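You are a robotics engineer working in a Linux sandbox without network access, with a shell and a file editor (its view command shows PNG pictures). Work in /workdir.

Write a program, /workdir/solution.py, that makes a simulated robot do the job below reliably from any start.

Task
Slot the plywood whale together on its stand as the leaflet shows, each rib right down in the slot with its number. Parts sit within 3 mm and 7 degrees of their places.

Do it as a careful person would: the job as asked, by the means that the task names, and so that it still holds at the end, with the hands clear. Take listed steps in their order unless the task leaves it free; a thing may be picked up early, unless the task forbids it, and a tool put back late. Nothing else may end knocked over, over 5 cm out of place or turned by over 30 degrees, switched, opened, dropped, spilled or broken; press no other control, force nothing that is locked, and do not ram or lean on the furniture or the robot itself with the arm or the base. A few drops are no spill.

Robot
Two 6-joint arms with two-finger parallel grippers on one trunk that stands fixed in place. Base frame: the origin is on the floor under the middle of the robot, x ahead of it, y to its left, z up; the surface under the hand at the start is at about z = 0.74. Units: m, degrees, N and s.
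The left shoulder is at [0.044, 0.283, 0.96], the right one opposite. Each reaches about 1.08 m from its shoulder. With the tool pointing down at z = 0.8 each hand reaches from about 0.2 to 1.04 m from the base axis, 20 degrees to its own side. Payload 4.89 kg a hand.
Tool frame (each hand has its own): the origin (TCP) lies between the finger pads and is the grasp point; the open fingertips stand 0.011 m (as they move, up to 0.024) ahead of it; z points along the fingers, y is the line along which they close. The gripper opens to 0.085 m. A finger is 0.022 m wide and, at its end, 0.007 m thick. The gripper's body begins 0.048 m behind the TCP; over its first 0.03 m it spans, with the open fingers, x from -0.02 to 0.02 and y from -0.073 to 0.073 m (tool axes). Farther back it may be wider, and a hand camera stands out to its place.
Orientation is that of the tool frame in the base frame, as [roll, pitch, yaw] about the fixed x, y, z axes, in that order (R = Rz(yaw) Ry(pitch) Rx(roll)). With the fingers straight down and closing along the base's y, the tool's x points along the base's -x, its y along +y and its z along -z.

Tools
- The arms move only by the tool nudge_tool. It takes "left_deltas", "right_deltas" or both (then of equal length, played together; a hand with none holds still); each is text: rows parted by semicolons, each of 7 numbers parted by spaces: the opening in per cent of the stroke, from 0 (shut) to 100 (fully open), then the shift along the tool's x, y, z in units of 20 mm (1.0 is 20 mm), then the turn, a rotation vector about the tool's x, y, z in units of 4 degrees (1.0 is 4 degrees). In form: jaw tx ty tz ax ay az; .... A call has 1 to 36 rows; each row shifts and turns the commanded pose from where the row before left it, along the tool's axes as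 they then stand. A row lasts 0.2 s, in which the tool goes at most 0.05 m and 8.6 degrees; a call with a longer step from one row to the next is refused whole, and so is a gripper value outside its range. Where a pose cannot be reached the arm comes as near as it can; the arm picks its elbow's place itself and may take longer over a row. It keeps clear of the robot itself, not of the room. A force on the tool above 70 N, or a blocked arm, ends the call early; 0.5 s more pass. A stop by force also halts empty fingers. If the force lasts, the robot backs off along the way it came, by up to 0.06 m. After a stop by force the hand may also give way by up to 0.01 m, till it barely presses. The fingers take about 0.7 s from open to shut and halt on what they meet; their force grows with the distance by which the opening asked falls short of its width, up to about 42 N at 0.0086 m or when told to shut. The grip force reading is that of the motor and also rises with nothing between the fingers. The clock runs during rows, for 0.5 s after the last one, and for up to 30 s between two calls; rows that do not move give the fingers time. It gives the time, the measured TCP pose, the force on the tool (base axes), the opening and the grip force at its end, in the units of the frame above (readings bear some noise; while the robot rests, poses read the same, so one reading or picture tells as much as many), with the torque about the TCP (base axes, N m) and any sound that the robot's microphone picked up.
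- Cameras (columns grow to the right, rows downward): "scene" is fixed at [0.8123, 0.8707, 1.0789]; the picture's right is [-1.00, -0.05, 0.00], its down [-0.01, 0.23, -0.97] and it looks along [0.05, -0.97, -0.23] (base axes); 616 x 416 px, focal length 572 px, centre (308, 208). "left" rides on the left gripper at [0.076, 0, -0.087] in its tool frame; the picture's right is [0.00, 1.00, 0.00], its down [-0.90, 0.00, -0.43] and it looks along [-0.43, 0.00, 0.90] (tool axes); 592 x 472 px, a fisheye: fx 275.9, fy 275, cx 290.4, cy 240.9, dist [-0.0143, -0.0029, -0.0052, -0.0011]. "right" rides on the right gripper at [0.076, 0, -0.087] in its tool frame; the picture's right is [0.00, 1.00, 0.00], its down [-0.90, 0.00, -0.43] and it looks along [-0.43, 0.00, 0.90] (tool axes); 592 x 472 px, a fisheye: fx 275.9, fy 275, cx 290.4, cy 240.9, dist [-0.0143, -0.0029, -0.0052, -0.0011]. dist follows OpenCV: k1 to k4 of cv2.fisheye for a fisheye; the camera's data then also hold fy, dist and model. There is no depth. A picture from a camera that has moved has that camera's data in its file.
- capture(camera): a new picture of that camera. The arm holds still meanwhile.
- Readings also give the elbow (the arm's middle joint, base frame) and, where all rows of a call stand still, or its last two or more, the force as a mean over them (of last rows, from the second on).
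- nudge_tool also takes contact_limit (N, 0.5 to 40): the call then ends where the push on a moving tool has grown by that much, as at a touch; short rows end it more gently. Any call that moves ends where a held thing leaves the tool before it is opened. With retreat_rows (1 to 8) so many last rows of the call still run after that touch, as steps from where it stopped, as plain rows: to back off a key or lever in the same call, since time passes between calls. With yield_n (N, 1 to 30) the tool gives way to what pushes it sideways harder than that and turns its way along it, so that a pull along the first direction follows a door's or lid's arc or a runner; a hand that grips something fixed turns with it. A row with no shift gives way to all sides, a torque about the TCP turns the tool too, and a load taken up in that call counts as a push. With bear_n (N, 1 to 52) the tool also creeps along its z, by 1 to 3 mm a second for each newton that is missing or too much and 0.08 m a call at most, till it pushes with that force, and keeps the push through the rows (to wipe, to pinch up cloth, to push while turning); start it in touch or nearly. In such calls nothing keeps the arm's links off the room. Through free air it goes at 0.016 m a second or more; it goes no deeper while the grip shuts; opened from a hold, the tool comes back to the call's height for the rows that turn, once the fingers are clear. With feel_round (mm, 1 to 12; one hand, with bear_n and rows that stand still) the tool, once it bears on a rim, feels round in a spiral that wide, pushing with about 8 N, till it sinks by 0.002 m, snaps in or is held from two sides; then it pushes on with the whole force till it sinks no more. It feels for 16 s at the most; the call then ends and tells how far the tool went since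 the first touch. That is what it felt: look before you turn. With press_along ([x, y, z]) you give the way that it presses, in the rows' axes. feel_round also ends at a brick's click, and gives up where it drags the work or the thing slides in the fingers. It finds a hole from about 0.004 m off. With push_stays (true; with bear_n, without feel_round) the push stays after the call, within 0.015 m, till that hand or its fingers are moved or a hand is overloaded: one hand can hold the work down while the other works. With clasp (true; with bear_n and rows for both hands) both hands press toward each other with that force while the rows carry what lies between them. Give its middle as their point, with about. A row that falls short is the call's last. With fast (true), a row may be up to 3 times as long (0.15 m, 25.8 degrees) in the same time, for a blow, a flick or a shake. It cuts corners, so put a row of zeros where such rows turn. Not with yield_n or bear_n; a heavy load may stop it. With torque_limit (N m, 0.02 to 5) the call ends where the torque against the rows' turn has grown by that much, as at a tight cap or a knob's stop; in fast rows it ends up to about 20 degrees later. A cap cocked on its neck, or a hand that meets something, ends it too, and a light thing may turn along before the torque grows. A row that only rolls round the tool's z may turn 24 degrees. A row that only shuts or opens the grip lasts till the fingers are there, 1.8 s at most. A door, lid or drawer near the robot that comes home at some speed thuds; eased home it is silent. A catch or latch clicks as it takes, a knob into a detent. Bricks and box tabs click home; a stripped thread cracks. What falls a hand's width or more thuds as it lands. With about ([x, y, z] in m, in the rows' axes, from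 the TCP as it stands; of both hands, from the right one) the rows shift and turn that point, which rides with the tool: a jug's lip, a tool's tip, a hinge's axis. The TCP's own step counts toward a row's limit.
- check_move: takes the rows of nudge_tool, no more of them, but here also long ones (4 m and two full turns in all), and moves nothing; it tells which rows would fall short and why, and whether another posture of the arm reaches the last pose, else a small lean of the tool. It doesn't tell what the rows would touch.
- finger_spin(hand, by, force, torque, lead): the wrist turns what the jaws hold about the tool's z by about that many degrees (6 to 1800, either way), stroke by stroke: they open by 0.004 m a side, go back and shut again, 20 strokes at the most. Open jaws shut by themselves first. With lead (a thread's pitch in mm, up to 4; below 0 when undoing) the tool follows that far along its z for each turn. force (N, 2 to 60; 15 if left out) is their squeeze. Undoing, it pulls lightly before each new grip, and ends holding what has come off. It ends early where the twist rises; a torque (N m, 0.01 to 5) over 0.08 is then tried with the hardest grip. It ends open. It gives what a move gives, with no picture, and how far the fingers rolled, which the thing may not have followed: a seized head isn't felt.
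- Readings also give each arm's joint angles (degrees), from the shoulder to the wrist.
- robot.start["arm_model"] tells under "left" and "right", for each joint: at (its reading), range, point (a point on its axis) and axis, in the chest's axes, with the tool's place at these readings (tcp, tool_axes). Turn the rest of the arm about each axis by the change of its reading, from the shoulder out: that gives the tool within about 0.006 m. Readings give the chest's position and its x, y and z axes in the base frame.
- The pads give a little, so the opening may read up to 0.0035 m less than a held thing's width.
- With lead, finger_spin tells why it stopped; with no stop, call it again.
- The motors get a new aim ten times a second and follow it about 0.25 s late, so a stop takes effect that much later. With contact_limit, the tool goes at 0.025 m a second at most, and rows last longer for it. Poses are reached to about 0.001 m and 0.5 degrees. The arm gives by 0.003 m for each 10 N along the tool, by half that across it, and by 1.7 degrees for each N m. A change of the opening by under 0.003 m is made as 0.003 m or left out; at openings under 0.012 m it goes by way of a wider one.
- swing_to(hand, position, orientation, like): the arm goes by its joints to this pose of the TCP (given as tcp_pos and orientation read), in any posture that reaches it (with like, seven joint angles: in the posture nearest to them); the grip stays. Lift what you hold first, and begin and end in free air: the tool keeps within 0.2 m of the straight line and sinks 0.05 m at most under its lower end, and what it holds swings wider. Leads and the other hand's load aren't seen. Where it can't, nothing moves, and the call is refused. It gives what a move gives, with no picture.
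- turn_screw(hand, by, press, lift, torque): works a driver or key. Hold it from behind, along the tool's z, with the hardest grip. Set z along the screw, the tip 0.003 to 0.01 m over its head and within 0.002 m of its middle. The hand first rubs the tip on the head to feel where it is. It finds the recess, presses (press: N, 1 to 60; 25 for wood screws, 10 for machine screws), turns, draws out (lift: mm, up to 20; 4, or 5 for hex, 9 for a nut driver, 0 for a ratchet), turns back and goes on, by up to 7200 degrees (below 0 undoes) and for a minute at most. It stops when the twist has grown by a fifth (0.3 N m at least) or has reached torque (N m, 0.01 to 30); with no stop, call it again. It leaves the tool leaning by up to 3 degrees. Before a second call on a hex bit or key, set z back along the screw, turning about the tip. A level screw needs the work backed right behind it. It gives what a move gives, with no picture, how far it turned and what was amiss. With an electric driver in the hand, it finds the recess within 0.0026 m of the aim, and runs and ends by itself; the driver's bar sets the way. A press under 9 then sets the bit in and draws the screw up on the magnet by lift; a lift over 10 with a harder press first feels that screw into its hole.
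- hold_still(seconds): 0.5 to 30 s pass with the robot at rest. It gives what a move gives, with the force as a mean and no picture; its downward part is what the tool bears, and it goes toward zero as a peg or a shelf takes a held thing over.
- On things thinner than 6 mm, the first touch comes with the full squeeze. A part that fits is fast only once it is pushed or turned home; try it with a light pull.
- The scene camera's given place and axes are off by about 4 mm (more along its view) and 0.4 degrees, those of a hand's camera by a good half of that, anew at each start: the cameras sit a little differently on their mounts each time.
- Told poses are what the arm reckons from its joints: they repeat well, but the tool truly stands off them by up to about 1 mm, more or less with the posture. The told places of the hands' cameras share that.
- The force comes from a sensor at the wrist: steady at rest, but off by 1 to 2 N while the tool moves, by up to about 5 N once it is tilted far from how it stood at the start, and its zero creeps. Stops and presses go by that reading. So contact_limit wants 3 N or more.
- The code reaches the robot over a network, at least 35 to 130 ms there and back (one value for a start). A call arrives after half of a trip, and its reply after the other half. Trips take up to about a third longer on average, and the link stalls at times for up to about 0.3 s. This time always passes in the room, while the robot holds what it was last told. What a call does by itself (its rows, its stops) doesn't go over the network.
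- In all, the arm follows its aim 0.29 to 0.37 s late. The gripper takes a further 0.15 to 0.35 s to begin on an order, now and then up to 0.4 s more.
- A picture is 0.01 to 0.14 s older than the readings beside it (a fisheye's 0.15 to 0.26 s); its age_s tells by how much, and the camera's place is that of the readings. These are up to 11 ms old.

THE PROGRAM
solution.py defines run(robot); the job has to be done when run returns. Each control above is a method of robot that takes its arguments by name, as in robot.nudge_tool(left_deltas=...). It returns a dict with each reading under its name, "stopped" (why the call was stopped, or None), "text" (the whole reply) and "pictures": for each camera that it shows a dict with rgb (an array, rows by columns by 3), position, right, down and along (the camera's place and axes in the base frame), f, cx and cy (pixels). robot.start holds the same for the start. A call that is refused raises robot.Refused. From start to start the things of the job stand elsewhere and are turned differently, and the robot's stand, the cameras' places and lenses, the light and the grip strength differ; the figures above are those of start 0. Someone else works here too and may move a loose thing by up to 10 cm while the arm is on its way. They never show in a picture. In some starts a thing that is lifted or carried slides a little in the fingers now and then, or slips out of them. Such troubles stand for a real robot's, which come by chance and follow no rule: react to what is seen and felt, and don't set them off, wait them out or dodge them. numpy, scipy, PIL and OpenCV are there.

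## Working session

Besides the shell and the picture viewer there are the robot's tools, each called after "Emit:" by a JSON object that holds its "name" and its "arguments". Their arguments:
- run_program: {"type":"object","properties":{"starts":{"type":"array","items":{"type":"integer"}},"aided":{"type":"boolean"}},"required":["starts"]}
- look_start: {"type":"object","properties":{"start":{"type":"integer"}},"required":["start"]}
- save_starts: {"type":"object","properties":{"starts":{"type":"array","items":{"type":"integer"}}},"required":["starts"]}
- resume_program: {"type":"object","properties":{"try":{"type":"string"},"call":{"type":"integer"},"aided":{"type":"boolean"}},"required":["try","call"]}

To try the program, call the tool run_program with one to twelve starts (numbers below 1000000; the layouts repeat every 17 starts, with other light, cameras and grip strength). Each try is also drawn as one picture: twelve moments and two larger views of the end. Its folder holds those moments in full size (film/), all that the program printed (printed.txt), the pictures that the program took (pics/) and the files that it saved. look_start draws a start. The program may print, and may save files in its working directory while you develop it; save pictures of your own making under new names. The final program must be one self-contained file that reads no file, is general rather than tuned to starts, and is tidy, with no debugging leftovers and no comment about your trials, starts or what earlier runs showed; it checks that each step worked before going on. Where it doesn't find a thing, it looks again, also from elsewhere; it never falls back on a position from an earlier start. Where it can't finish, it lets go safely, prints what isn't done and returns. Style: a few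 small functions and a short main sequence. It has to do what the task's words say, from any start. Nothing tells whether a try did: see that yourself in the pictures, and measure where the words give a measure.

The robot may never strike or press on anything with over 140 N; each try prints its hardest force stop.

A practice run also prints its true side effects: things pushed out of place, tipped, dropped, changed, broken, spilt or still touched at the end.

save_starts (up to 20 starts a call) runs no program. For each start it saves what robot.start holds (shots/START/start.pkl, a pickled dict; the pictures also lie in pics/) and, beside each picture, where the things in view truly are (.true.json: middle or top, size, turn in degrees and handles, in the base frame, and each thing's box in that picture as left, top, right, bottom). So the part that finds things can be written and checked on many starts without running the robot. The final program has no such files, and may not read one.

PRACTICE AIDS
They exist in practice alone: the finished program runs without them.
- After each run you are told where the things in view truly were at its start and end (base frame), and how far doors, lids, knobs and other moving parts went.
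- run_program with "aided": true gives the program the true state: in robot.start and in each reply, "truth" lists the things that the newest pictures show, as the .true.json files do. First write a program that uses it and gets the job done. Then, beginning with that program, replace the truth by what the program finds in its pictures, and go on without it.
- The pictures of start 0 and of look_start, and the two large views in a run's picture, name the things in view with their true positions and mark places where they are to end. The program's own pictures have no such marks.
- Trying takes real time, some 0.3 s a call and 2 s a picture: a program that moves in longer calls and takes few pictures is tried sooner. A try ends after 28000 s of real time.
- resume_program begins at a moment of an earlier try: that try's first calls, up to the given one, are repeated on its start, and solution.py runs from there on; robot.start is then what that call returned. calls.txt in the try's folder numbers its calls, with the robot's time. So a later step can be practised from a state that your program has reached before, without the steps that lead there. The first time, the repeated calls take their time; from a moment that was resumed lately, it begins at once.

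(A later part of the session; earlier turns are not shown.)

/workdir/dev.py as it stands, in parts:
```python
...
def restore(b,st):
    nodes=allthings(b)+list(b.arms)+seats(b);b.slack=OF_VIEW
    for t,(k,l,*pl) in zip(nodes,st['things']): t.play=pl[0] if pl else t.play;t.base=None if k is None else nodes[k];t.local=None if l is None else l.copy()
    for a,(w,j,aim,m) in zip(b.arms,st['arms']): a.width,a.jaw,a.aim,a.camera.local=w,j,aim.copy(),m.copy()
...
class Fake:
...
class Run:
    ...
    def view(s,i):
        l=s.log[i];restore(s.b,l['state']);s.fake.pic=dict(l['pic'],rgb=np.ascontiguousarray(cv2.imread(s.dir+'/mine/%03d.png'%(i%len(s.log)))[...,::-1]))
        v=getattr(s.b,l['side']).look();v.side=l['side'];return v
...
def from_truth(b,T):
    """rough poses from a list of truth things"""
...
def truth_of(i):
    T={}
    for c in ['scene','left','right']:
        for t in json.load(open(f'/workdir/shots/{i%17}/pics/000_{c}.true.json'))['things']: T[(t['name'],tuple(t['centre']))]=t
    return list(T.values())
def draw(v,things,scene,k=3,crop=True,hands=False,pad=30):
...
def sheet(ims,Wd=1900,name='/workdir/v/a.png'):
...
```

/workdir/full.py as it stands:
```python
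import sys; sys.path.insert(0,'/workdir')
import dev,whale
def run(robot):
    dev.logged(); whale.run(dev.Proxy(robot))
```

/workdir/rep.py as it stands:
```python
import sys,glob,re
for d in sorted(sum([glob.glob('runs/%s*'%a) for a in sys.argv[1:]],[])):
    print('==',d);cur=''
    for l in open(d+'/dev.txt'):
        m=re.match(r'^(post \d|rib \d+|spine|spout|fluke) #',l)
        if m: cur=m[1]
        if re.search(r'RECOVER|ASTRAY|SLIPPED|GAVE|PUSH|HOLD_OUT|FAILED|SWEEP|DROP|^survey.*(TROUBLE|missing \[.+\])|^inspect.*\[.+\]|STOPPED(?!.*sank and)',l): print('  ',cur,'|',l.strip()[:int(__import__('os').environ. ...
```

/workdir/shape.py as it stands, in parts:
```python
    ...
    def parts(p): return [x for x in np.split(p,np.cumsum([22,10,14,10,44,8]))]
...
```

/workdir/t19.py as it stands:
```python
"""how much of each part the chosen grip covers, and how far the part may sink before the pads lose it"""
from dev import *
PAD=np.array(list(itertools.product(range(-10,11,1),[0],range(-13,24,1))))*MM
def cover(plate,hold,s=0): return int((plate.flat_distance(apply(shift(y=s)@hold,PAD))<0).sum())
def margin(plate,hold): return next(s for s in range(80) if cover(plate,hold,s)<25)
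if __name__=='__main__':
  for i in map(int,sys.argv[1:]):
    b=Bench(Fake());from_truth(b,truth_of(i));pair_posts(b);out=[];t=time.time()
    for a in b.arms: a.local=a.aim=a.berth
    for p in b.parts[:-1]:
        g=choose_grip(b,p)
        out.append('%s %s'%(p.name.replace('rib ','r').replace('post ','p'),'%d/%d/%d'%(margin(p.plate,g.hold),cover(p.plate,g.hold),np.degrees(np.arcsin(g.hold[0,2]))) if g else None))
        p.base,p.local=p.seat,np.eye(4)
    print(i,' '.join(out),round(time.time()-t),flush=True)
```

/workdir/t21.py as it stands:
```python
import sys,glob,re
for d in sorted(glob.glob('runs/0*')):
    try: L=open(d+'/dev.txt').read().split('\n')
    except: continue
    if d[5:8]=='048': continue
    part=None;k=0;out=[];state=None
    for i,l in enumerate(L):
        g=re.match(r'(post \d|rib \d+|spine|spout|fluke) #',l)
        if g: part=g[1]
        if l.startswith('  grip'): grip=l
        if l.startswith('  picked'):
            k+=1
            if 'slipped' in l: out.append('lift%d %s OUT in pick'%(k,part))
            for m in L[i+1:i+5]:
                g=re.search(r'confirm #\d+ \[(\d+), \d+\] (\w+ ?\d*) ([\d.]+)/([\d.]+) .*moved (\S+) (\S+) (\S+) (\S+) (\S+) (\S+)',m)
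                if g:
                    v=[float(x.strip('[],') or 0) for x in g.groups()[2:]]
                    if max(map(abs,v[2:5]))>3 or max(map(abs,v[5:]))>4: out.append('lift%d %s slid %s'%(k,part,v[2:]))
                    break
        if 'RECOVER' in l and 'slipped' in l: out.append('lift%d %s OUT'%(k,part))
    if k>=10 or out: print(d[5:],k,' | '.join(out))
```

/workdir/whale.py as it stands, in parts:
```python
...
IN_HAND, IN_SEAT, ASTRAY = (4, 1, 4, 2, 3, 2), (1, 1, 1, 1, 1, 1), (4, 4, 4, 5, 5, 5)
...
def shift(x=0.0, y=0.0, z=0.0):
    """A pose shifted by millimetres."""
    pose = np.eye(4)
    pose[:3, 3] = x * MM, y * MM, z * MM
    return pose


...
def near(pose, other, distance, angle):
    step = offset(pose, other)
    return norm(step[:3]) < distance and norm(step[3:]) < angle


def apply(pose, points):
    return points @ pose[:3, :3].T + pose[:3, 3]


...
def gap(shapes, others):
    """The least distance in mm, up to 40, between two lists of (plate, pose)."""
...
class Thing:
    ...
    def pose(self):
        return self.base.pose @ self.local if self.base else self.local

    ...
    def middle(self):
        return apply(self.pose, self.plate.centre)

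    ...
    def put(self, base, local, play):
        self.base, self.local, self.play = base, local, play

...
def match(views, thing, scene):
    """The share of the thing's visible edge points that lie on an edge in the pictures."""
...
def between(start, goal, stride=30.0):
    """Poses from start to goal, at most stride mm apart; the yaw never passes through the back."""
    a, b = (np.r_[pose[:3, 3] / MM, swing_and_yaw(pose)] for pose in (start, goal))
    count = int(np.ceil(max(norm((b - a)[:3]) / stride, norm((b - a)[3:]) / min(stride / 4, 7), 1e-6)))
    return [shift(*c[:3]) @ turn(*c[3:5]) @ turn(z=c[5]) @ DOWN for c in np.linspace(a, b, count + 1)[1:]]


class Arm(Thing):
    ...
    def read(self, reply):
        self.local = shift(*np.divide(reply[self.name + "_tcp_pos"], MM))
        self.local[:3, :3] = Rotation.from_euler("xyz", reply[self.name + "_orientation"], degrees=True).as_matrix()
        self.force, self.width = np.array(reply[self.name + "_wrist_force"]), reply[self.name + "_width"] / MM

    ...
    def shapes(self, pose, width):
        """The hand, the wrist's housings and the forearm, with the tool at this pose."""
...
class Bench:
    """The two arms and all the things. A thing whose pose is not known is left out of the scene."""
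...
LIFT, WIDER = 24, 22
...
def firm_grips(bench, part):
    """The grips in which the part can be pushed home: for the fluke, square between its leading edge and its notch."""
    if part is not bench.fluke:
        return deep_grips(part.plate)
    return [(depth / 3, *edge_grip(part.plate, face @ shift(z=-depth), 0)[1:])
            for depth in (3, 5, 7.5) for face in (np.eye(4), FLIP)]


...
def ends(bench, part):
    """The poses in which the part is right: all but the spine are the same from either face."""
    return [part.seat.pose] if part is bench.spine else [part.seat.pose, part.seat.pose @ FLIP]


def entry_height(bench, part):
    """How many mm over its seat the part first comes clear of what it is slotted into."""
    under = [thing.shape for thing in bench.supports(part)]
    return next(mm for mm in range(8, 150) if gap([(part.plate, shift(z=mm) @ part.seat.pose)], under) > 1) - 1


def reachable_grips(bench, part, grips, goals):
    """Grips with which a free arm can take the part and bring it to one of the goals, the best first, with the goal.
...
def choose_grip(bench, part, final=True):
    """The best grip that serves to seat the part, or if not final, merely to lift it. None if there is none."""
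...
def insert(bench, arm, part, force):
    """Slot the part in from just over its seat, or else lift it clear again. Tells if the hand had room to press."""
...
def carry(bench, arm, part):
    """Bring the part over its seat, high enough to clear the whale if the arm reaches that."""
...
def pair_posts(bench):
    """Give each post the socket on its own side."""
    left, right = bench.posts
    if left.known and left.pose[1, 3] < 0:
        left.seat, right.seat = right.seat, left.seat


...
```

```bash
cd /workdir; cat > t20.py <<'EOF'
"""why deeper grips are refused"""
from t19 import *
i=int(sys.argv[1])
b=Bench(Fake());from_truth(b,truth_of(i));pair_posts(b)
for a in b.arms: a.local=a.aim=a.berth
for p in b.parts[:-1]:
    if p.name in sys.argv[2:]:
        others=[t for t in b.scene if t is not p];e=entry_height(b,p)
        hover=shift(z=e+10)
        G=reachable_grips(b,p,firm_grips(b,p),[hover@x for x in ends(b,p)])
        print(p.name,len(G),e);n=0
        for g,goal in G:
            m=margin(p.plate,g.hold)
            if not 12<m<16: continue
            arm=g.arm;taken=p.pose@g.take;seated=shift(z=.28*e)@inv(hover)@goal@g.hold
            def worst(pose,w): 
                S=arm.shapes(pose,w);r=[(gap(S,[t.shape]),t.name) for t in others];return min(r)
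            a=min(worst(taken,28),worst(taken,6));c=worst(seated,13)
            if min(a[0],c[0])>0:
                n+=1
                print(' margin',m,'cover',cover(p.plate,g.hold),arm.name,'tilt %.0f'%np.degrees(np.arcsin(g.hold[0,2])),'tip',(apply(g.hold,np.array([0,0,.024]))*1e3).round(1)[:2],'take %.1f %s'%a,'seat %.1f %s'%c)
            if n>14: break
    p.base,p.local=p.seat,np.eye(4)
EOF
timeout 550 python t20.py 0 "rib 10" 2>&1 | head -70
```

```text
rib 10 14336 29
 margin 14 cover 146 right tilt -10 tip [14.7 -2. ] take 0.5 rack seat 0.9 spine
 margin 14 cover 146 right tilt -10 tip [14.7 -2. ] take 0.5 rack seat 0.9 spine
 margin 13 cover 134 right tilt -10 tip [14.9 -1. ] take 1.5 rack seat 1.1 spine
 margin 13 cover 134 right tilt -10 tip [14.9 -1. ] take 1.5 rack seat 1.1 spine
 margin 15 cover 180 right tilt 0 tip [15.  -1.9] take 0.3 rack seat 1.0 spine
 margin 15 cover 180 right tilt 0 tip [15.  -1.9] take 0.3 rack seat 1.0 spine
 margin 15 cover 171 right tilt -10 tip [-17.8  -1.9] take 0.3 rack seat 0.4 spine
 margin 15 cover 171 right tilt -10 tip [-17.8  -1.9] take 0.3 rack seat 0.4 spine
 margin 14 cover 168 right tilt 0 tip [15.  -0.9] take 1.3 rack seat 1.0 spine
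 margin 14 cover 168 right tilt 0 tip [15.  -0.9] take 1.3 rack seat 1.0 spine
 margin 14 cover 162 right tilt -10 tip [-17.6  -0.9] take 1.3 rack seat 0.4 spine
 margin 14 cover 162 right tilt -10 tip [-17.6  -0.9] take 1.3 rack seat 0.4 spine
 margin 14 cover 145 right tilt 0 tip [17.  -2.3] take 1.0 rack seat 2.7 spine
 margin 14 cover 145 right tilt 0 tip [17.  -2.3] take 1.0 rack seat 2.7 spine
 margin 13 cover 153 right tilt -10 tip [-17.4   0. ] take 2.3 rack seat 0.4 spine
```

```bash
cd /workdir; cp full.py solution.py
```

```text
(no output)
```

Emit:
{"name": "run_program", "arguments": {"starts": [121,128,130,131,204,205,208], "aided": true}}

```text
start 121: the program ran to its end; ended at 1259 s after 577 calls; force stops 0; side effects: none; picture: runs/050_start121/film.png
truly, at the start (base frame, m): whale stand middle [0.828, -0.021, 0.752], turned -79.0 degrees; forked post middle [0.788, 0.374, 0.788], turned 0.0 degrees; forked post middle [0.724, -0.269, 0.788], turned 5.0 degrees; whale spine middle [1.008, -0.035, 0.798], turned -78.0 degrees; whale rib middle [0.938, 0.351, 0.793], turned 0.0 degrees; whale rib middle [0.881, -0.344, 0.791], turned 5.0 degrees; whale rib middle [0.798, -0.253, 0.788], turned 5.0 degrees; whale rib middle [0.863, 0.251, 0.785], turned 0.0 degrees; whale rib middle [0.872, -0.236, 0.782], turned 5.0 degrees; whale rib middle [0.938, 0.243, 0.778], turned 0.0 degrees; whale rib middle [0.807, -0.357, 0.775], turned 5.0 degrees; whale rib middle [0.863, 0.356, 0.771], turned 0.0 degrees; whale rib middle [0.732, -0.358, 0.768], turned 5.0 degrees; whale rib middle [0.788, 0.301, 0.764], turned 0.0 degrees; water spout middle [0.788, 0.234, 0.779], turned 0.0 degrees; tail fluke middle [1.052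, -0.334, 0.757], turned -30.0 degrees
truly, at the end (base frame, m): whale stand middle [0.828, -0.021, 0.752], turned -79.0 degrees; forked post middle [0.81, 0.068, 0.792], turned -79.0 degrees; forked post middle [0.846, -0.11, 0.792], turned -79.0 degrees; whale spine middle [0.831, -0.037, 0.849], turned -79.0 degrees; whale rib middle [0.807, 0.081, 0.839], turned 101.0 degrees; whale rib middle [0.813, 0.055, 0.838], turned -79.0 degrees; whale rib middle [0.817, 0.03, 0.835], turned -79.0 degrees; whale rib middle [0.823, 0.004, 0.832], turned 101.0 degrees; whale rib middle [0.828, -0.021, 0.829], turned -78.0 degrees; whale rib middle [0.833, -0.047, 0.828], turned 100.0 degrees; whale rib middle [0.838, -0.072, 0.828], turned -78.0 degrees; whale rib middle [0.843, -0.098, 0.831], turned 101.0 degrees; whale rib middle [0.848, -0.123, 0.835], turned -78.0 degrees; whale rib middle [0.853, -0.149, 0.842], turned 101.0 degrees; water spout middle [0.802, 0.108, 0.886], turned -79.0 degrees; tail fluke middle [0.866, -0.211, 0.893], turned -79.0 degrees
The whale is slotted together.

start 128: the program ran to its end; ended at 1283 s after 594 calls; force stops 0; side effects: none; picture: runs/050_start128/film.png
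truly, at the start (base frame, m): whale stand middle [0.758, 0.006, 0.752], turned -71.0 degrees; forked post middle [0.694, 0.377, 0.788], turned -8.0 degrees; forked post middle [0.72, -0.237, 0.788], turned -4.0 degrees; whale spine middle [0.966, 0.01, 0.798], turned -87.0 degrees; whale rib middle [0.839, 0.333, 0.793], turned -8.0 degrees; whale rib middle [0.863, -0.336, 0.791], turned -4.0 degrees; whale rib middle [0.795, -0.233, 0.788], turned -4.0 degrees; whale rib middle [0.751, 0.244, 0.785], turned -8.0 degrees; whale rib middle [0.871, -0.228, 0.782], turned -4.0 degrees; whale rib middle [0.824, 0.226, 0.778], turned -8.0 degrees; whale rib middle [0.788, -0.337, 0.775], turned -4.0 degrees; whale rib middle [0.766, 0.348, 0.771], turned -8.0 degrees; whale rib middle [0.714, -0.327, 0.768], turned -4.0 degrees; whale rib middle [0.684, 0.305, 0.764], turned -8.0 degrees; water spout middle [0.674, 0.239, 0.779], turned -8.0 degrees; tail fluke middle [0.984, -0.318, 0.757], turned 1.0 degrees
truly, at the end (base frame, m): whale stand middle [0.759, 0.006, 0.752], turned -71.0 degrees; forked post middle [0.729, 0.093, 0.793], turned -71.0 degrees; forked post middle [0.788, -0.08, 0.792], turned -71.0 degrees; whale spine middle [0.763, -0.006, 0.854], turned -71.0 degrees; whale rib middle [0.839, 0.333, 0.793], turned -8.0 degrees; whale rib middle [0.863, -0.336, 0.791], turned -4.0 degrees; whale rib middle [0.795, -0.233, 0.788], turned -4.0 degrees; whale rib middle [0.751, 0.244, 0.785], turned -8.0 degrees; whale rib middle [0.871, -0.228, 0.782], turned -4.0 degrees; whale rib middle [0.824, 0.226, 0.778], turned -8.0 degrees; whale rib middle [0.788, -0.337, 0.775], turned -4.0 degrees; whale rib middle [0.766, 0.348, 0.771], turned -8.0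 degrees; whale rib middle [0.713, -0.327, 0.768], turned -4.0 degrees; whale rib middle [0.684, 0.305, 0.764], turned -8.0 degrees; water spout middle [0.674, 0.239, 0.779], turned -8.0 degrees; tail fluke middle [0.984, -0.318, 0.757], turned 1.0 degrees
spine: the spine is not where it was
spine: the spine is not where it was
spine: the spine is not where it was
spine: the spine is not where it was
spine: the spine is not where it was
spine: the spine is not where it was
spine: the spine is not where it was
Stopped: the spine could not be fitted
Not done: spine, rib 1, rib 2, rib 3, rib 4, rib 5, rib 6, rib 7, rib 8, rib 9, rib 10, spout, fluke

start 130: the program ran to its end; ended at 1314 s after 625 calls; force stops 0; side effects: none; picture: runs/050_start130/film.png
truly, at the start (base frame, m): whale stand middle [0.76, 0.037, 0.752], turned -73.0 degrees; forked post middle [0.699, 0.37, 0.788], turned 5.0 degrees; forked post middle [0.681, -0.204, 0.788], turned -1.0 degrees; whale spine middle [0.939, 0.107, 0.798], turned -90.0 degrees; whale rib middle [0.851, 0.361, 0.793], turned 5.0 degrees; whale rib middle [0.829, -0.295, 0.791], turned -1.0 degrees; whale rib middle [0.756, -0.195, 0.788], turned -1.0 degrees; whale rib middle [0.785, 0.254, 0.785], turned 5.0 degrees; whale rib middle [0.831, -0.187, 0.782], turned -1.0 degrees; whale rib middle [0.86, 0.253, 0.778], turned 5.0 degrees; whale rib middle [0.754, -0.3, 0.775], turned -1.0 degrees; whale rib middle [0.776, 0.359, 0.771], turned 5.0 degrees; whale rib middle [0.679, -0.294, 0.768], turned -1.0 degrees; whale rib middle [0.706, 0.297, 0.764], turned 5.0 degrees; water spout middle [0.712, 0.231, 0.779], turned 5.0 degrees; tail fluke middle [1.045, -0.169, 0.757], turned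 23.0 degrees
truly, at the end (base frame, m): whale stand middle [0.76, 0.037, 0.752], turned -73.0 degrees; forked post middle [0.733, 0.124, 0.792], turned -73.0 degrees; forked post middle [0.787, -0.05, 0.792], turned -73.0 degrees; whale spine middle [0.765, 0.022, 0.849], turned -73.0 degrees; whale rib middle [0.73, 0.136, 0.839], turned -73.0 degrees; whale rib middle [0.737, 0.112, 0.838], turned -73.0 degrees; whale rib middle [0.744, 0.087, 0.835], turned -73.0 degrees; whale rib middle [0.753, 0.062, 0.832], turned 107.0 degrees; whale rib middle [0.76, 0.037, 0.829], turned -73.0 degrees; whale rib middle [0.767, 0.012, 0.828], turned -73.0 degrees; whale rib middle [0.775, -0.013, 0.828], turned -73.0 degrees; whale rib middle [0.783, -0.037, 0.831], turned -73.0 degrees; whale rib middle [0.79, -0.062, 0.835], turned -73.0 degrees; whale rib middle [0.798, -0.087, 0.842], turned 107.0 degrees; water spout middle [0.721, 0.163, 0.886], turned 107.0 degrees; tail fluke middle [0.817, -0.148, 0.893], turned -73.0 degrees
post 2: it has slipped out of the fingers
The whale is slotted together.

start 131: the program ran to its end; ended at 1639 s after 699 calls; force stops 0; side effects: none; picture: runs/050_start131/film.png
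truly, at the start (base frame, m): whale stand middle [0.873, -0.108, 0.752], turned -88.0 degrees; forked post middle [0.752, 0.226, 0.788], turned -1.0 degrees; forked post middle [0.753, -0.404, 0.788], turned 18.0 degrees; whale spine middle [0.975, -0.059, 0.798], turned -93.0 degrees; whale rib middle [0.902, 0.201, 0.793], turned -1.0 degrees; whale rib middle [0.923, -0.44, 0.791], turned 18.0 degrees; whale rib middle [0.821, -0.371, 0.788], turned 18.0 degrees; whale rib middle [0.825, 0.102, 0.785], turned -1.0 degrees; whale rib middle [0.889, -0.338, 0.782], turned 18.0 degrees; whale rib middle [0.9, 0.092, 0.778], turned -1.0 degrees; whale rib middle [0.854, -0.47, 0.775], turned 18.0 degrees; whale rib middle [0.827, 0.207, 0.771], turned -1.0 degrees; whale rib middle [0.781, -0.489, 0.768], turned 18.0 degrees; whale rib middle [0.751, 0.153, 0.764], turned -1.0 degrees; water spout middle [0.749, 0.086, 0.779], turned -1.0 degrees; tail fluke middle [1.068, -0.439, 0.757], turned -6.0 degrees
truly, at the end (base frame, m): whale stand middle [0.873, -0.108, 0.752], turned -88.0 degrees; forked post middle [0.87, -0.017, 0.792], turned -88.0 degrees; forked post middle [0.876, -0.199, 0.792], turned -88.0 degrees; whale spine middle [0.874, -0.124, 0.849], turned -88.0 degrees; whale rib middle [0.87, -0.004, 0.839], turned 92.0 degrees; whale rib middle [0.87, -0.03, 0.838], turned 92.0 degrees; whale rib middle [0.872, -0.056, 0.835], turned 92.0 degrees; whale rib middle [0.872, -0.082, 0.832], turned 92.0 degrees; whale rib middle [0.873, -0.108, 0.829], turned -89.0 degrees; whale rib middle [0.874, -0.134, 0.828], turned 91.0 degrees; whale rib middle [0.874, -0.16, 0.828], turned -88.0 degrees; whale rib middle [0.875, -0.186, 0.831], turned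 92.0 degrees; whale rib middle [0.876, -0.212, 0.835], turned -88.0 degrees; whale rib middle [0.877, -0.238, 0.842], turned -89.0 degrees; water spout middle [0.869, 0.024, 0.886], turned -88.0 degrees; tail fluke middle [0.879, -0.302, 0.893], turned -88.0 degrees
rib 10: it has slipped out of the fingers
rib 10: it has slipped out of the fingers
The whale is slotted together.

start 204: the program ran to its end; ended at 888 s after 344 calls; force stops 0; side effects: wh post2 on the floor; picture: runs/050_start204/film.png
truly, at the start (base frame, m): whale stand middle [0.818, -0.063, 0.752], turned -94.0 degrees; forked post middle [0.736, 0.323, 0.788], turned -12.0 degrees; forked post middle [0.675, -0.324, 0.788], turned 15.0 degrees; whale spine middle [0.972, 0.001, 0.798], turned -88.0 degrees; whale rib middle [0.878, 0.268, 0.793], turned -12.0 degrees; whale rib middle [0.843, -0.37, 0.791], turned 15.0 degrees; whale rib middle [0.745, -0.295, 0.788], turned 15.0 degrees; whale rib middle [0.783, 0.187, 0.785], turned -12.0 degrees; whale rib middle [0.815, -0.266, 0.782], turned 15.0 degrees; whale rib middle [0.855, 0.163, 0.778], turned -12.0 degrees; whale rib middle [0.772, -0.396, 0.775], turned 15.0 degrees; whale rib middle [0.806, 0.289, 0.771], turned -12.0 degrees; whale rib middle [0.699, -0.411, 0.768], turned 15.0 degrees; whale rib middle [0.721, 0.252, 0.764], turned -12.0 degrees; water spout middle [0.706, 0.186, 0.779], turned -12.0 degrees; tail fluke middle [0.962, -0.313, 0.757], turned -13.0 degrees
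truly, at the end (base frame, m): whale stand middle [0.818, -0.063, 0.752], turned -94.0 degrees; forked post middle [0.736, 0.323, 0.788], turned -12.0 degrees; forked post middle [0.378, -0.333, 0.003], turned -30.0 degrees; whale spine middle [0.972, 0.001, 0.798], turned -88.0 degrees; whale rib middle [0.878, 0.268, 0.793], turned -12.0 degrees; whale rib middle [0.843, -0.37, 0.791], turned 15.0 degrees; whale rib middle [0.745, -0.295, 0.788], turned 15.0 degrees; whale rib middle [0.783, 0.187, 0.785], turned -12.0 degrees; whale rib middle [0.814, -0.266, 0.782], turned 15.0 degrees; whale rib middle [0.855, 0.163, 0.778], turned -12.0 degrees; whale rib middle [0.772, -0.396, 0.775], turned 15.0 degrees; whale rib middle [0.806, 0.289, 0.771], turned -12.0 degrees; whale rib middle [0.699, -0.411, 0.768], turned 15.0 degrees; whale rib middle [0.721, 0.252, 0.764], turned -12.0 degrees; water spout middle [0.706, 0.186, 0.779], turned -12.0 degrees; tail fluke middle [0.962, -0.313, 0.757], turned -13.0 degrees
post 1: it has slipped out of the fingers
post 1: it or its seat is nowhere to be seen
Stopped: the post 1 could not be fitted
Not done: post 1, post 2, spine, rib 1, rib 2, rib 3, rib 4, rib 5, rib 6, rib 7, rib 8, rib 9, rib 10, spout, fluke

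start 205: the program ran to its end; ended at 1226 s after 551 calls; force stops 0; side effects: none; picture: runs/050_start205/film.png
truly, at the start (base frame, m): whale stand middle [0.807, -0.069, 0.752], turned -84.0 degrees; forked post middle [0.683, 0.309, 0.788], turned -3.0 degrees; forked post middle [0.681, -0.389, 0.788], turned 10.0 degrees; whale spine middle [0.909, -0.016, 0.798], turned -90.0 degrees; whale rib middle [0.831, 0.278, 0.793], turned -3.0 degrees; whale rib middle [0.844, -0.451, 0.791], turned 10.0 degrees; whale rib middle [0.754, -0.367, 0.788], turned 10.0 degrees; whale rib middle [0.751, 0.182, 0.785], turned -3.0 degrees; whale rib middle [0.826, -0.345, 0.782], turned 10.0 degrees; whale rib middle [0.826, 0.17, 0.778], turned -3.0 degrees; whale rib middle [0.771, -0.471, 0.775], turned 10.0 degrees; whale rib middle [0.757, 0.287, 0.771], turned -3.0 degrees; whale rib middle [0.696, -0.478, 0.768], turned 10.0 degrees; whale rib middle [0.679, 0.236, 0.764], turned -3.0 degrees; water spout middle [0.675, 0.169, 0.779], turned -3.0 degrees; tail fluke middle [0.957, -0.387, 0.757], turned 0.0 degrees
truly, at the end (base frame, m): whale stand middle [0.807, -0.069, 0.752], turned -84.0 degrees; forked post middle [0.798, 0.022, 0.792], turned -84.0 degrees; forked post middle [0.817, -0.159, 0.792], turned -84.0 degrees; whale spine middle [0.809, -0.085, 0.849], turned -84.0 degrees; whale rib middle [0.796, 0.034, 0.839], turned -84.0 degrees; whale rib middle [0.799, 0.009, 0.838], turned 96.0 degrees; whale rib middle [0.802, -0.017, 0.835], turned 96.0 degrees; whale rib middle [0.805, -0.043, 0.832], turned 96.0 degrees; whale rib middle [0.807, -0.069, 0.829], turned -84.0 degrees; whale rib middle [0.811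, -0.095, 0.828], turned 96.0 degrees; whale rib middle [0.813, -0.121, 0.828], turned -84.0 degrees; whale rib middle [0.816, -0.146, 0.831], turned 97.0 degrees; whale rib middle [0.819, -0.172, 0.835], turned -84.0 degrees; whale rib middle [0.822, -0.198, 0.842], turned -84.0 degrees; water spout middle [0.793, 0.062, 0.886], turned -84.0 degrees; tail fluke middle [0.828, -0.262, 0.893], turned -84.0 degrees
The whale is slotted together.

start 208: the program ran to its end; ended at 1510 s after 637 calls; force stops 0; side effects: none; picture: runs/050_start208/film.png
truly, at the start (base frame, m): whale stand middle [0.85, -0.111, 0.752], turned -107.0 degrees; forked post middle [0.698, 0.222, 0.788], turned 19.0 degrees; forked post middle [0.725, -0.379, 0.788], turned -16.0 degrees; whale spine middle [0.984, -0.109, 0.798], turned -90.0 degrees; whale rib middle [0.847, 0.248, 0.793], turned 19.0 degrees; whale rib middle [0.846, -0.504, 0.791], turned -16.0 degrees; whale rib middle [0.8, -0.39, 0.788], turned -16.0 degrees; whale rib middle [0.808, 0.129, 0.785], turned 19.0 degrees; whale rib middle [0.875, -0.401, 0.782], turned -16.0 degrees; whale rib middle [0.882, 0.146, 0.778], turned 19.0 degrees; whale rib middle [0.772, -0.491, 0.775], turned -16.0 degrees; whale rib middle [0.774, 0.229, 0.771], turned 19.0 degrees; whale rib middle [0.701, -0.466, 0.768], turned -16.0 degrees; whale rib middle [0.721, 0.153, 0.764], turned 19.0 degrees; water spout middle [0.742, 0.089, 0.779], turned 19.0 degrees; tail fluke middle [1.068, -0.421, 0.757], turned 14.0 degrees
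truly, at the end (base frame, m): whale stand middle [0.851, -0.111, 0.752], turned -107.0 degrees; forked post middle [0.877, -0.024, 0.792], turned -107.0 degrees; forked post middle [0.824, -0.199, 0.792], turned -107.0 degrees; whale spine middle [0.846, -0.127, 0.849], turned -107.0 degrees; whale rib middle [0.88, -0.012, 0.839], turned -107.0 degrees; whale rib middle [0.873, -0.037, 0.838], turned 73.0 degrees; whale rib middle [0.865, -0.062, 0.835], turned -107.0 degrees; whale rib middle [0.858, -0.087, 0.832], turned 74.0 degrees; whale rib middle [0.85, -0.111, 0.829], turned -106.0 degrees; whale rib middle [0.843, -0.136, 0.828], turned 73.0 degrees; whale rib middle [0.836, -0.161, 0.828], turned -107.0 degrees; whale rib middle [0.828, -0.186, 0.831], turned 73.0 degrees; whale rib middle [0.821, -0.211, 0.835], turned -107.0 degrees; whale rib middle [0.813, -0.236, 0.842], turned -107.0 degrees; water spout middle [0.888, 0.015, 0.886], turned 73.0 degrees; tail fluke middle [0.795, -0.297, 0.893], turned -107.0 degrees
The whale is slotted together.
```

```bash
cd /workdir; cp whale.py solution.py; python t21.py | grep ^050; sed -n '/^post 1/,$p' runs/050_start128/dev.txt | cut -c1-200 | head -60
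```

```text
050_start121 16 
050_start130 17 lift2 post 2 OUT | lift8 rib 4 slid [1.6, -1.3, 1.9, 1.2, 4.3, 1.4] | lift16 fluke slid [4.0, 2.1, -1.6, 4.4, -2.8, 4.7]
050_start131 19 lift8 rib 5 slid [11.4, 0.0, 15.6, 0.8, 0.4, 0.2] | lift13 rib 10 OUT | lift14 rib 10 OUT
050_start204 1 lift1 post 1 OUT
050_start205 15 lift6 rib 3 slid [2.0, 0.0, 2.0, 0.0, 4.1, -0.4]
050_start208 16 
post 1 #37 t=90 20:55:17
  confirm #40 [16] post 1 0.84 moved -0.0 0.0 0.2 0.1 -0.0 0.1  
  grip  right swing [ 0. -0. 86.] at [ 1. 60. -0.] lean 0 spare 238 width 6 closing 90
  confirm #42 [16, 17] post 1 0.84/0.93 moved -0.0 0.0 0.0 0.0 0.0 -0.0  
  picked #45 right F -0.5 -0.1 -0.9 w 6.1
  confirm #49 [18, 19] post 1 0.72/0.90 stand 0.73/0.69 moved 0.3 0.1 -0.8 0.2 0.2 1.0  
  confirm #52 [20, 21] post 1 0.69/0.94 stand 0.70/0.69 moved -0.3 -0.0 0.5 -0.0 0.2 0.1  
    lower #55 0.2 15.9 -0.3 0.2 0.1 -0.1 -> 0.1 12.8 -0.3 F 0.1 -0.1 0.2 False
   # 56 nudge_tool STOPPED stopped in row 6 (right hand): it sank and bears again, or is held from two sides; the commanded pose is now the measured one
    BEAR 6 #56 went 0.2 -0.2 -12.7 F -0.3 -0.7 0.9 swing 0.1 -0.3 19.0
    lower #56 0.2 0.0 -0.6 0.2 -0.9 0.1 -> 0.2 0.0 -0.6 F -0.3 -0.7 0.9 True
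    press #58 0.0:4 0.0:1 side 2
  placed #62  stand [758.6   5.6 751.9] yaw -71.19 zro
  confirm #62 [22, 23] post 1 0.79/0.83 stand 0.68/0.69 moved 0.4 -0.2 -0.2 -0.2 0.1 0.1  SEAT -0.2 -0.1 -0.4 0.4 -0.8 -0.0
post 2 #62 t=153 20:56:16
  confirm #65 [24] post 2 0.82 moved 0.0 0.1 -0.2 0.0 -0.0 -0.1  
  grip  left swing [ 0. -0. 82.] at [ 1. 60. -0.] lean 0 spare 285 width 6 closing 90
  confirm #67 [24, 25] post 2 0.82/0.87 moved 0.0 0.1 0.1 -0.0 0.0 0.1  
  picked #70 left F 0.1 -0.1 0.0 w 6.1
  confirm #74 [26, 27] post 2 0.71/0.91 stand 0.72/0.87 moved -0.3 -0.1 0.0 -0.0 -0.0 -0.2  
  confirm #77 [28, 29] post 2 0.81/0.96 stand 0.67/0.75 moved 0.3 0.0 0.4 0.1 0.1 0.2  
    lower #79 -0.1 16.2 -0.3 0.1 0.1 0.2 -> -0.3 6.3 -0.3 F -0.4 0.2 0.7 True
    lower #80 -0.3 6.3 -0.3 0.1 0.1 0.2 -> -0.3 4.3 -0.3 F 0.3 0.3 0.3 True
    press #84 1.1:0 0.1:3 0.1:9 0.1:3 side 3
  placed #88  stand [758.1   5.9 751.9] yaw -71.23 zro
  confirm #88 [30, 31] post 2 0.73/0.86 stand 0.65/0.73 moved 0.0 0.0 -0.1 -0.0 -0.1 -0.2  SEAT -0.1 0.1 -0.1 0.2 -0.0 0.3
spine #88 t=198 20:57:10
  confirm #91 [32] spine 0.82 moved 0.0 0.2 0.0 -0.2 0.0 0.3  
  grip  left swing [-37.  -2.  93.] at [-147.   43.   -0.] lean 0 spare 27 width 6 closing 130
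  confirm #93 [32, 33] spine 0.82/0.92 moved 0.1 -0.1 0.1 0.2 0.0 0.2  
  picked #96 left F -0.5 -1.3 -2.1 w 6.1
  confirm #100 [34, 35] spine 0.83/0.84 post 1 0.86/0.76 post 2 0.70/0.63 moved 0.5 1.3 -0.4 -0.9 -0.2 -0.8  
  confirm #103 [36, 37] spine 0.79/0.85 post 1 0.85/0.72 post 2 0.72/0.67 moved 0.2 0.0 -0.6 0.0 -0.1 -0.1  
    lower #109 -0.2 38.2 0.5 -0.1 -0.2 0.2 -> 0.2 28.9 0.6 F -0.5 -1.2 -2.0 True
    lower #111 0.2 28.9 0.6 -0.1 -0.2 0.2 -> -0.2 5.6 0.2 F -1.6 -0.6 1.6 False
    press #118 5.3:6 4.5:11 4.0:14 1.9:15 -0.6:16 -2.8:15 -2.3:5 side 8
  placed #122  stand [758.5   6.6 751.8] yaw -71.38 zro
  confirm #122 [38, 39] spine 0.47/0.88 post 1 0.92/0.75 post 2 0.80/0.75 moved -1.3 2.1 0.0 -0.1 0.1 0.1  SEAT -3.4 -1.0 0.2 -0.3 -0.0 0.2
    press #129 1.9:0 -0.0:0 -2.3:2 -2.2:2 side 1
    press #140 5.3:9 5.2:14 5.0:17 4.9:22 4.8:25 4.8:28 4.9:34 5.3:6 side 2
  PUSH_HOME #141 False
  confirm #145 [40, 41] spine 0.44/0.56 post 1 0.84/0.78 post 2 0.97/0.84 moved -0.2 -0.5 1.1 0.5 -0.1 1.8  SEAT -0.2 4.8 1.1 0.5 -0.1 1.8
    press #153 5.0:0 2.8:1 0.0:0 -2.1:1 -2.0:1 side 1
    press #166 11.6:1 8.4:1 8.0:4 7.9:8 7.9:12 7.8:17 7.7:20 7.7:25 7.6:28 8.1:2 side 2
  PUSH_HOME #167 False
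  confirm #171 [42, 43] spine 0.32/0.22 post 1 0.80/0.76 post 2 0.93/0.80 moved 0.0 0.0 0.0 -0.0 -0.0 0.0 TROUBLE the spine is not where it was SEAT -0.0 8.1 0.0 -0.0 0.0 -0.0
  RECOVER #171 the spine is not where it was
survey #198  ['1.1 -3.5 0.1 -0.0 -0.1 0.0', '1.4 -1.4 4.1 -0.3 -0.1 -0.0'] missing []
  confirm #202 [56, 57] spine 0.82/0.86 post 1 0.79/0.75 post 2 0.96/0.81 moved 0.3 0.1 -0.1 -0.3 -0.1 -0.1  SEAT -2.8 4.3 -0.0 -0.5 0.0 2.4
    press #210 3.6:1 1.6:1 -0.8:2 -1.1:4 -0.8:2 side 1
    press #223 11.0:1 9.1:0 7.1:3 7.0:7 7.0:12 6.9:15 6.9:18 6.8:23 6.7:27 7.1:3 side 3
  PUSH_HOME #224 False
  confirm #228 [58, 59] spine 0.47/0.46 post 1 0.78/0.75 post 2 0.98/0.73 moved 1.8 -1.2 1.5 0.8 1.0 1.3  SEAT 1.8 5.8 1.5 0.8 1.0 1.3
    press #237 7.8:0 4.9:0 2.8:1 -0.2:1 -1.1:4 -0.8:2 side 1
    press #250 11.0:0 9.0:1 7.7:4 7.6:7 7.4:10 7.4:14 7.3:18 7.4:24 7.4:27 8.0:2 side 3
  PUSH_HOME #251 False
  confirm #255 [60, 61] spine 0.27/0.20 post 1 0.79/0.74 post 2 0.95/0.68 moved 0.0 0.0 0.0 -0.0 -0.0 -0.0 TROUBLE the spine is not where it was SEAT -0.0 8.0 -0.0 -0.0 0.0 0.0
  RECOVER #255 the spine is not where it was
survey #282  ['0.9 -3.8 0.2 -0.0 -0.1 -0.0', '1.1 -1.4 4.2 -0.2 -0.2 -0.0'] missing []
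  confirm #286 [74, 75] spine 0.83/0.84 post 1 0.80/0.76 post 2 0.96/0.74 moved 0.3 0.4 0.4 -0.3 -0.0 0.0  SEAT -2.9 4.3 -0.0 -0.5 0.0 2.5
```

```bash
cd /workdir; for r in 050_start130 050_start131 050_start204; do echo == $r; grep -B3 -A1 "left the tool" runs/$r/dev.txt | cut -c1-200; done; W=170 python rep.py 050 | grep -v "ASTRAY.*False" | head -50
```

```text
== 050_start130
  grip  left swing [-0.  0. 95.] at [ 1. 60. -0.] lean 0 spare 279 width 6 closing 90
  confirm #69 [24, 25] post 2 0.77/0.88 moved -0.0 0.0 0.1 0.0 0.0 0.3  
  picked #72 left F 0.1 0.5 -0.4 w 6.1
   # 73 nudge_tool STOPPED stopped in row 8 (left hand): the held thing left the tool; the commanded pose is now the measured one
  placed #73 TROUBLE it has slipped out of the fingers stand [759.9  37.3 752. ] yaw -72.96 zro
== 050_start131
  grip  right swing [ 0.  1. 89.] at [17. 22. -0.] lean 0 spare 35 width 6 closing 90
  confirm #438 [112, 113] rib 10 0.79/0.81 moved -0.1 0.1 -0.1 0.0 -0.0 0.3  
  picked #442 right F 0.4 -0.5 -1.2 w 6.1
   # 443 nudge_tool STOPPED stopped in row 9 (right hand): the held thing left the tool; the commanded pose is now the measured one
  placed #443 TROUBLE it has slipped out of the fingers stand [ 873.2 -107.8  751.6] yaw -88.53 
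--
  GRASP ok #502 want 37.0 got 36.7 off -0.1 0.5 0.8 0.1 0.1 -0.0 F 0.1 -0.5 -0.3
  picked #503 left F 0.0 -0.3 -1.4 w 36.7
  grip  right swing [ 42. -24.  19.] at [-29.   2.  -0.] lean 0 spare 260 width 6 closing -113
   # 504 nudge_tool STOPPED stopped in row 15 (left hand): the held thing left the tool; the commanded pose is now the measured one
  HOLD_OUT #504 TROUBLE it has slipped out of the fingers [775.1 126.4 919.5] yaw 144.80 zrow [-12.7  -3.8 -76.7] [-11.  -8. -36.]
== 050_start204
  grip  right swing [ -0.  -0. 105.] at [ 1. 60. -0.] lean 0 spare 301 width 6 closing 90
  confirm #42 [16, 17] post 1 0.78/0.95 moved 0.0 -0.1 0.1 -0.0 0.1 -0.3  
  picked #45 right F 0.0 0.1 -0.7 w 6.0
   # 46 nudge_tool STOPPED stopped in row 9 (right hand): the held thing left the tool; the commanded pose is now the measured one
  placed #46 TROUBLE it has slipped out of the fingers stand [818.5 -63.7 751.9] yaw -93.88 zro
== runs/050_start121
   fluke | SWEEP #558  |13.7 13.7 13.8 13.7 13.9 9.9 -0.1 |-0.5
== runs/050_start128
   spine | PUSH_HOME #141 False
   spine | PUSH_HOME #167 False
   spine | RECOVER #171 the spine is not where it was
   spine | PUSH_HOME #224 False
   spine | PUSH_HOME #251 False
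   spine | RECOVER #255 the spine is not where it was
   spine | PUSH_HOME #308 False
   spine | RECOVER #312 the spine is not where it was
   spine | PUSH_HOME #365 False
   spine | RECOVER #369 the spine is not where it was
   spine | PUSH_HOME #422 False
   spine | RECOVER #426 the spine is not where it was
   spine | PUSH_HOME #479 False
   spine | RECOVER #483 the spine is not where it was
   spine | PUSH_HOME #536 False
   spine | RECOVER #540 the spine is not where it was
   spine | PUSH_HOME #593 False
   spine | GAVE UP #593 TROUBLE the spine could not be fitted
== runs/050_start130
   post 2 | # 73 nudge_tool STOPPED stopped in row 8 (left hand): the held thing left the tool; the commanded pose is now the measured one
   post 2 | RECOVER #73 it has slipped out of the fingers
   rib 3 | PUSH_HOME #271 True
   fluke | SLIPPED -1.1 -0.2 -3.6 3.2 3.7 -1.8
   fluke | SWEEP #606  |14.2 14.0 14.1 14.0 13.9 14.0 11.8 1.4 |-0.3
== runs/050_start131
   rib 5 | SLIPPED 4.4 -18.9 -0.1 0.5 0.2 -0.9
   rib 10 | # 443 nudge_tool STOPPED stopped in row 9 (right hand): the held thing left the tool; the commanded pose is now the measured one
   rib 10 | RECOVER #443 it has slipped out of the fingers
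   rib 10 | ASTRAY rib 10 [0.8  0.14 0.76] 6 True [794.7 129.9 762.9] yaw 172.60 zrow [ -3.4   0.3 -86.6] match 0.80 vs truth [-0. -0. -0.]
   rib 10 | # 504 nudge_tool STOPPED stopped in row 15 (left hand): the held thing left the tool; the commanded pose is now the measured one
   rib 10 | HOLD_OUT #504 TROUBLE it has slipped out of the fingers [775.1 126.4 919.5] yaw 144.80 zrow [-12.7  -3.8 -76.7] [-11.  -8. -36.]
   rib 10 | RECOVER #504 it has slipped out of the fingers
   rib 10 | ASTRAY rib 10 [0.78 0.13 0.76] 6 True [769.2 129.6 762.7] yaw 159.44 zrow [ -2.6   0.2 -87.4] match 0.77 vs truth [ 0. -0. -0.]
   rib 10 | HOLD_OUT #566 True [699.9 119.7 931. ] yaw 29.86 zrow [ -0.1  59.7 -30.3] [ -52.  -30. -120.]
   fluke | SWEEP #679  |14.0 14.1 14.0 14.0 11.3 1.8 |-0.3
== runs/050_start204
   post 1 | # 46 nudge_tool STOPPED stopped in row 9 (right hand): the held thing left the tool; the commanded pose is now the measured one
   post 1 | RECOVER #46 it has slipped out of the fingers
   post 1 | survey #193  ['0.4 -0.5 -3.4 -0.1 0.0 -0.1', '2.2 -2.7 0.6 -0.2 0.4 -0.3'] missing ['post 1']
   post 1 | RECOVER #193 it or its seat is nowhere to be seen
   post 1 | survey #343  ['0.4 -0.8 -3.1 -0.2 -0.0 -0.0', '1.9 -2.9 0.7 -0.2 0.4 -0.3'] missing ['post 1']
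   post 1 | GAVE UP #343 TROUBLE the post 1 could not be fitted
== runs/050_start205
   fluke | SWEEP #532  |13.9 14.1 14.0 13.9 13.9 11.0 3.5 |-0.2
== runs/050_start208
    | ASTRAY fluke [ 1.08 -0.45  0.76] 4 True [1060.9 -423.1  757.6] yaw -76.14 zrow [ 0.2  0.3 89.7] match 0.84 vs truth [ 1. -0.  1.]
    | survey #110  ['0.1 2.1 0.3 0.0 -0.0 -0.0', '2.6 0.0 -2.9 0.0 -0.0 0.1'] missing ['cradle']
```

```bash
cd /workdir; cat > t22.py <<'EOF'
"""the route of the carry in which a part slipped out"""
from dev import *
import re
for name in sys.argv[1:]:
    R=Run('runs/'+name);b=R.b;txt=open(R.dir+'/dev.txt').read().split('\n');part=None
    for k,l in enumerate(txt):
        g=re.match(r'(post \d|rib \d+|spine|spout|fluke) #',l)
        if g: part=g[1]
        g=re.match(r'\s+# (\d+) nudge_tool STOPPED stopped in row (\d+) \((\w+) hand\): the held thing left',l)
        if g and 'placed' in txt[k+1]:
            call,row=int(g[1]),int(g[2]);i=max(i for i,x in enumerate(R.log) if x['call']<call);restore(b,R.log[i]['state'])
            p=[p for p in b.parts if p.name==part][0];arm=getattr(b,g[3]);start=p.middle.copy()
            gr=choose_grip(b,p);arm.local=arm.aim=shift(z=LIFT)@p.pose@gr.take;arm.width=6;p.put(arm,inv(gr.hold),IN_HAND)
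            way=[]
            arm.move=lambda *w,**k:way.extend(w)
            carry(b,arm,p);del arm.move
            rows=[];a=arm.aim
            for w in way:
                if rows and near(a,w,.01,.01): continue
                rows+=[a]*(2 if rows else 0);rows+=between(a,w);a=w
            at=lambda T:apply(T@p.local,p.plate.centre)*1e3
            low=lambda T:apply(T@p.local,p.plate.points)[:,2].min()*1e3-740
            T=rows[min(max(row-4,0),len(rows)-1)]
            print(name,part,'from',(start*1e3).round(),'way',[at(w).round().tolist() for w in way],'row',row,'of',len(rows),'about',at(T).round(),'fall %.0f'%low(T))
EOF
timeout 550 python t22.py 050_start204 050_start130 050_start131 047_start128 047_start131 045_start121 045_start130
```

```text
050_start204 post 1 from [ 674. -325.  789.] way [[674.0, -325.0, 813.0], [615.0, -334.0, 836.0], [756.0, -174.0, 836.0], [812.0, -154.0, 836.0], [812.0, -154.0, 836.0]] row 9 of 28 about [ 615. -334.  836.] fall 54
050_start130 post 2 from [700. 371. 788.] way [[700.0, 371.0, 812.0], [700.0, 371.0, 887.0], [733.0, 124.0, 887.0], [733.0, 124.0, 887.0], [733.0, 124.0, 887.0]] row 8 of 20 about [700. 371. 862.] fall 80
050_start131 rib 10 from [751. 153. 765.] way [[751.0, 153.0, 789.0], [751.0, 153.0, 933.0], [877.0, -237.0, 932.0], [877.0, -237.0, 932.0], [877.0, -237.0, 932.0]] row 9 of 23 about [751. 153. 875.] fall 116
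047_start128 rib 7 from [ 786. -338.  777.] way [[786.0, -338.0, 801.0], [786.0, -338.0, 943.0], [775.0, -43.0, 943.0], [775.0, -43.0, 943.0], [775.0, -43.0, 943.0]] row 18 of 21 about [ 782. -202.  943.] fall 174
047_start131 rib 8 from [823. 208. 772.] way [[823.0, 208.0, 796.0], [823.0, 208.0, 940.0], [828.0, -149.0, 940.0], [875.0, -186.0, 940.0], [875.0, -186.0, 940.0]] row 10 of 30 about [823. 208. 911.] fall 145
045_start121 rib 6 from [937. 244. 779.] way [[937.0, 244.0, 803.0], [937.0, 244.0, 947.0], [833.0, -46.0, 947.0], [833.0, -46.0, 947.0], [833.0, -46.0, 947.0]] row 9 of 26 about [937. 244. 889.] fall 117
045_start130 spout from [713. 232. 779.] way [[713.0, 232.0, 803.0], [655.0, 248.0, 948.0], [722.0, 163.0, 948.0], [722.0, 163.0, 948.0], [722.0, 163.0, 948.0]] row 12 of 26 about [655. 248. 948.] fall 175
```

```bash
cd /workdir; cat > /tmp/v.py <<'EOF'
import sys; sys.path.insert(0,'/workdir')
from dev import *
R=Run('runs/050_start128');b=R.b;ims=[]
for i in (36,38,56,57):
    v=R.view(i);restore(b,R.log[i+1 if i in (57,) else i]['state'])
    ims.append(draw(v,[b.spine,*b.posts],b.scene,k=2.6))
sheet(ims)
EOF
python /tmp/v.py
```

```text
(no output)
```

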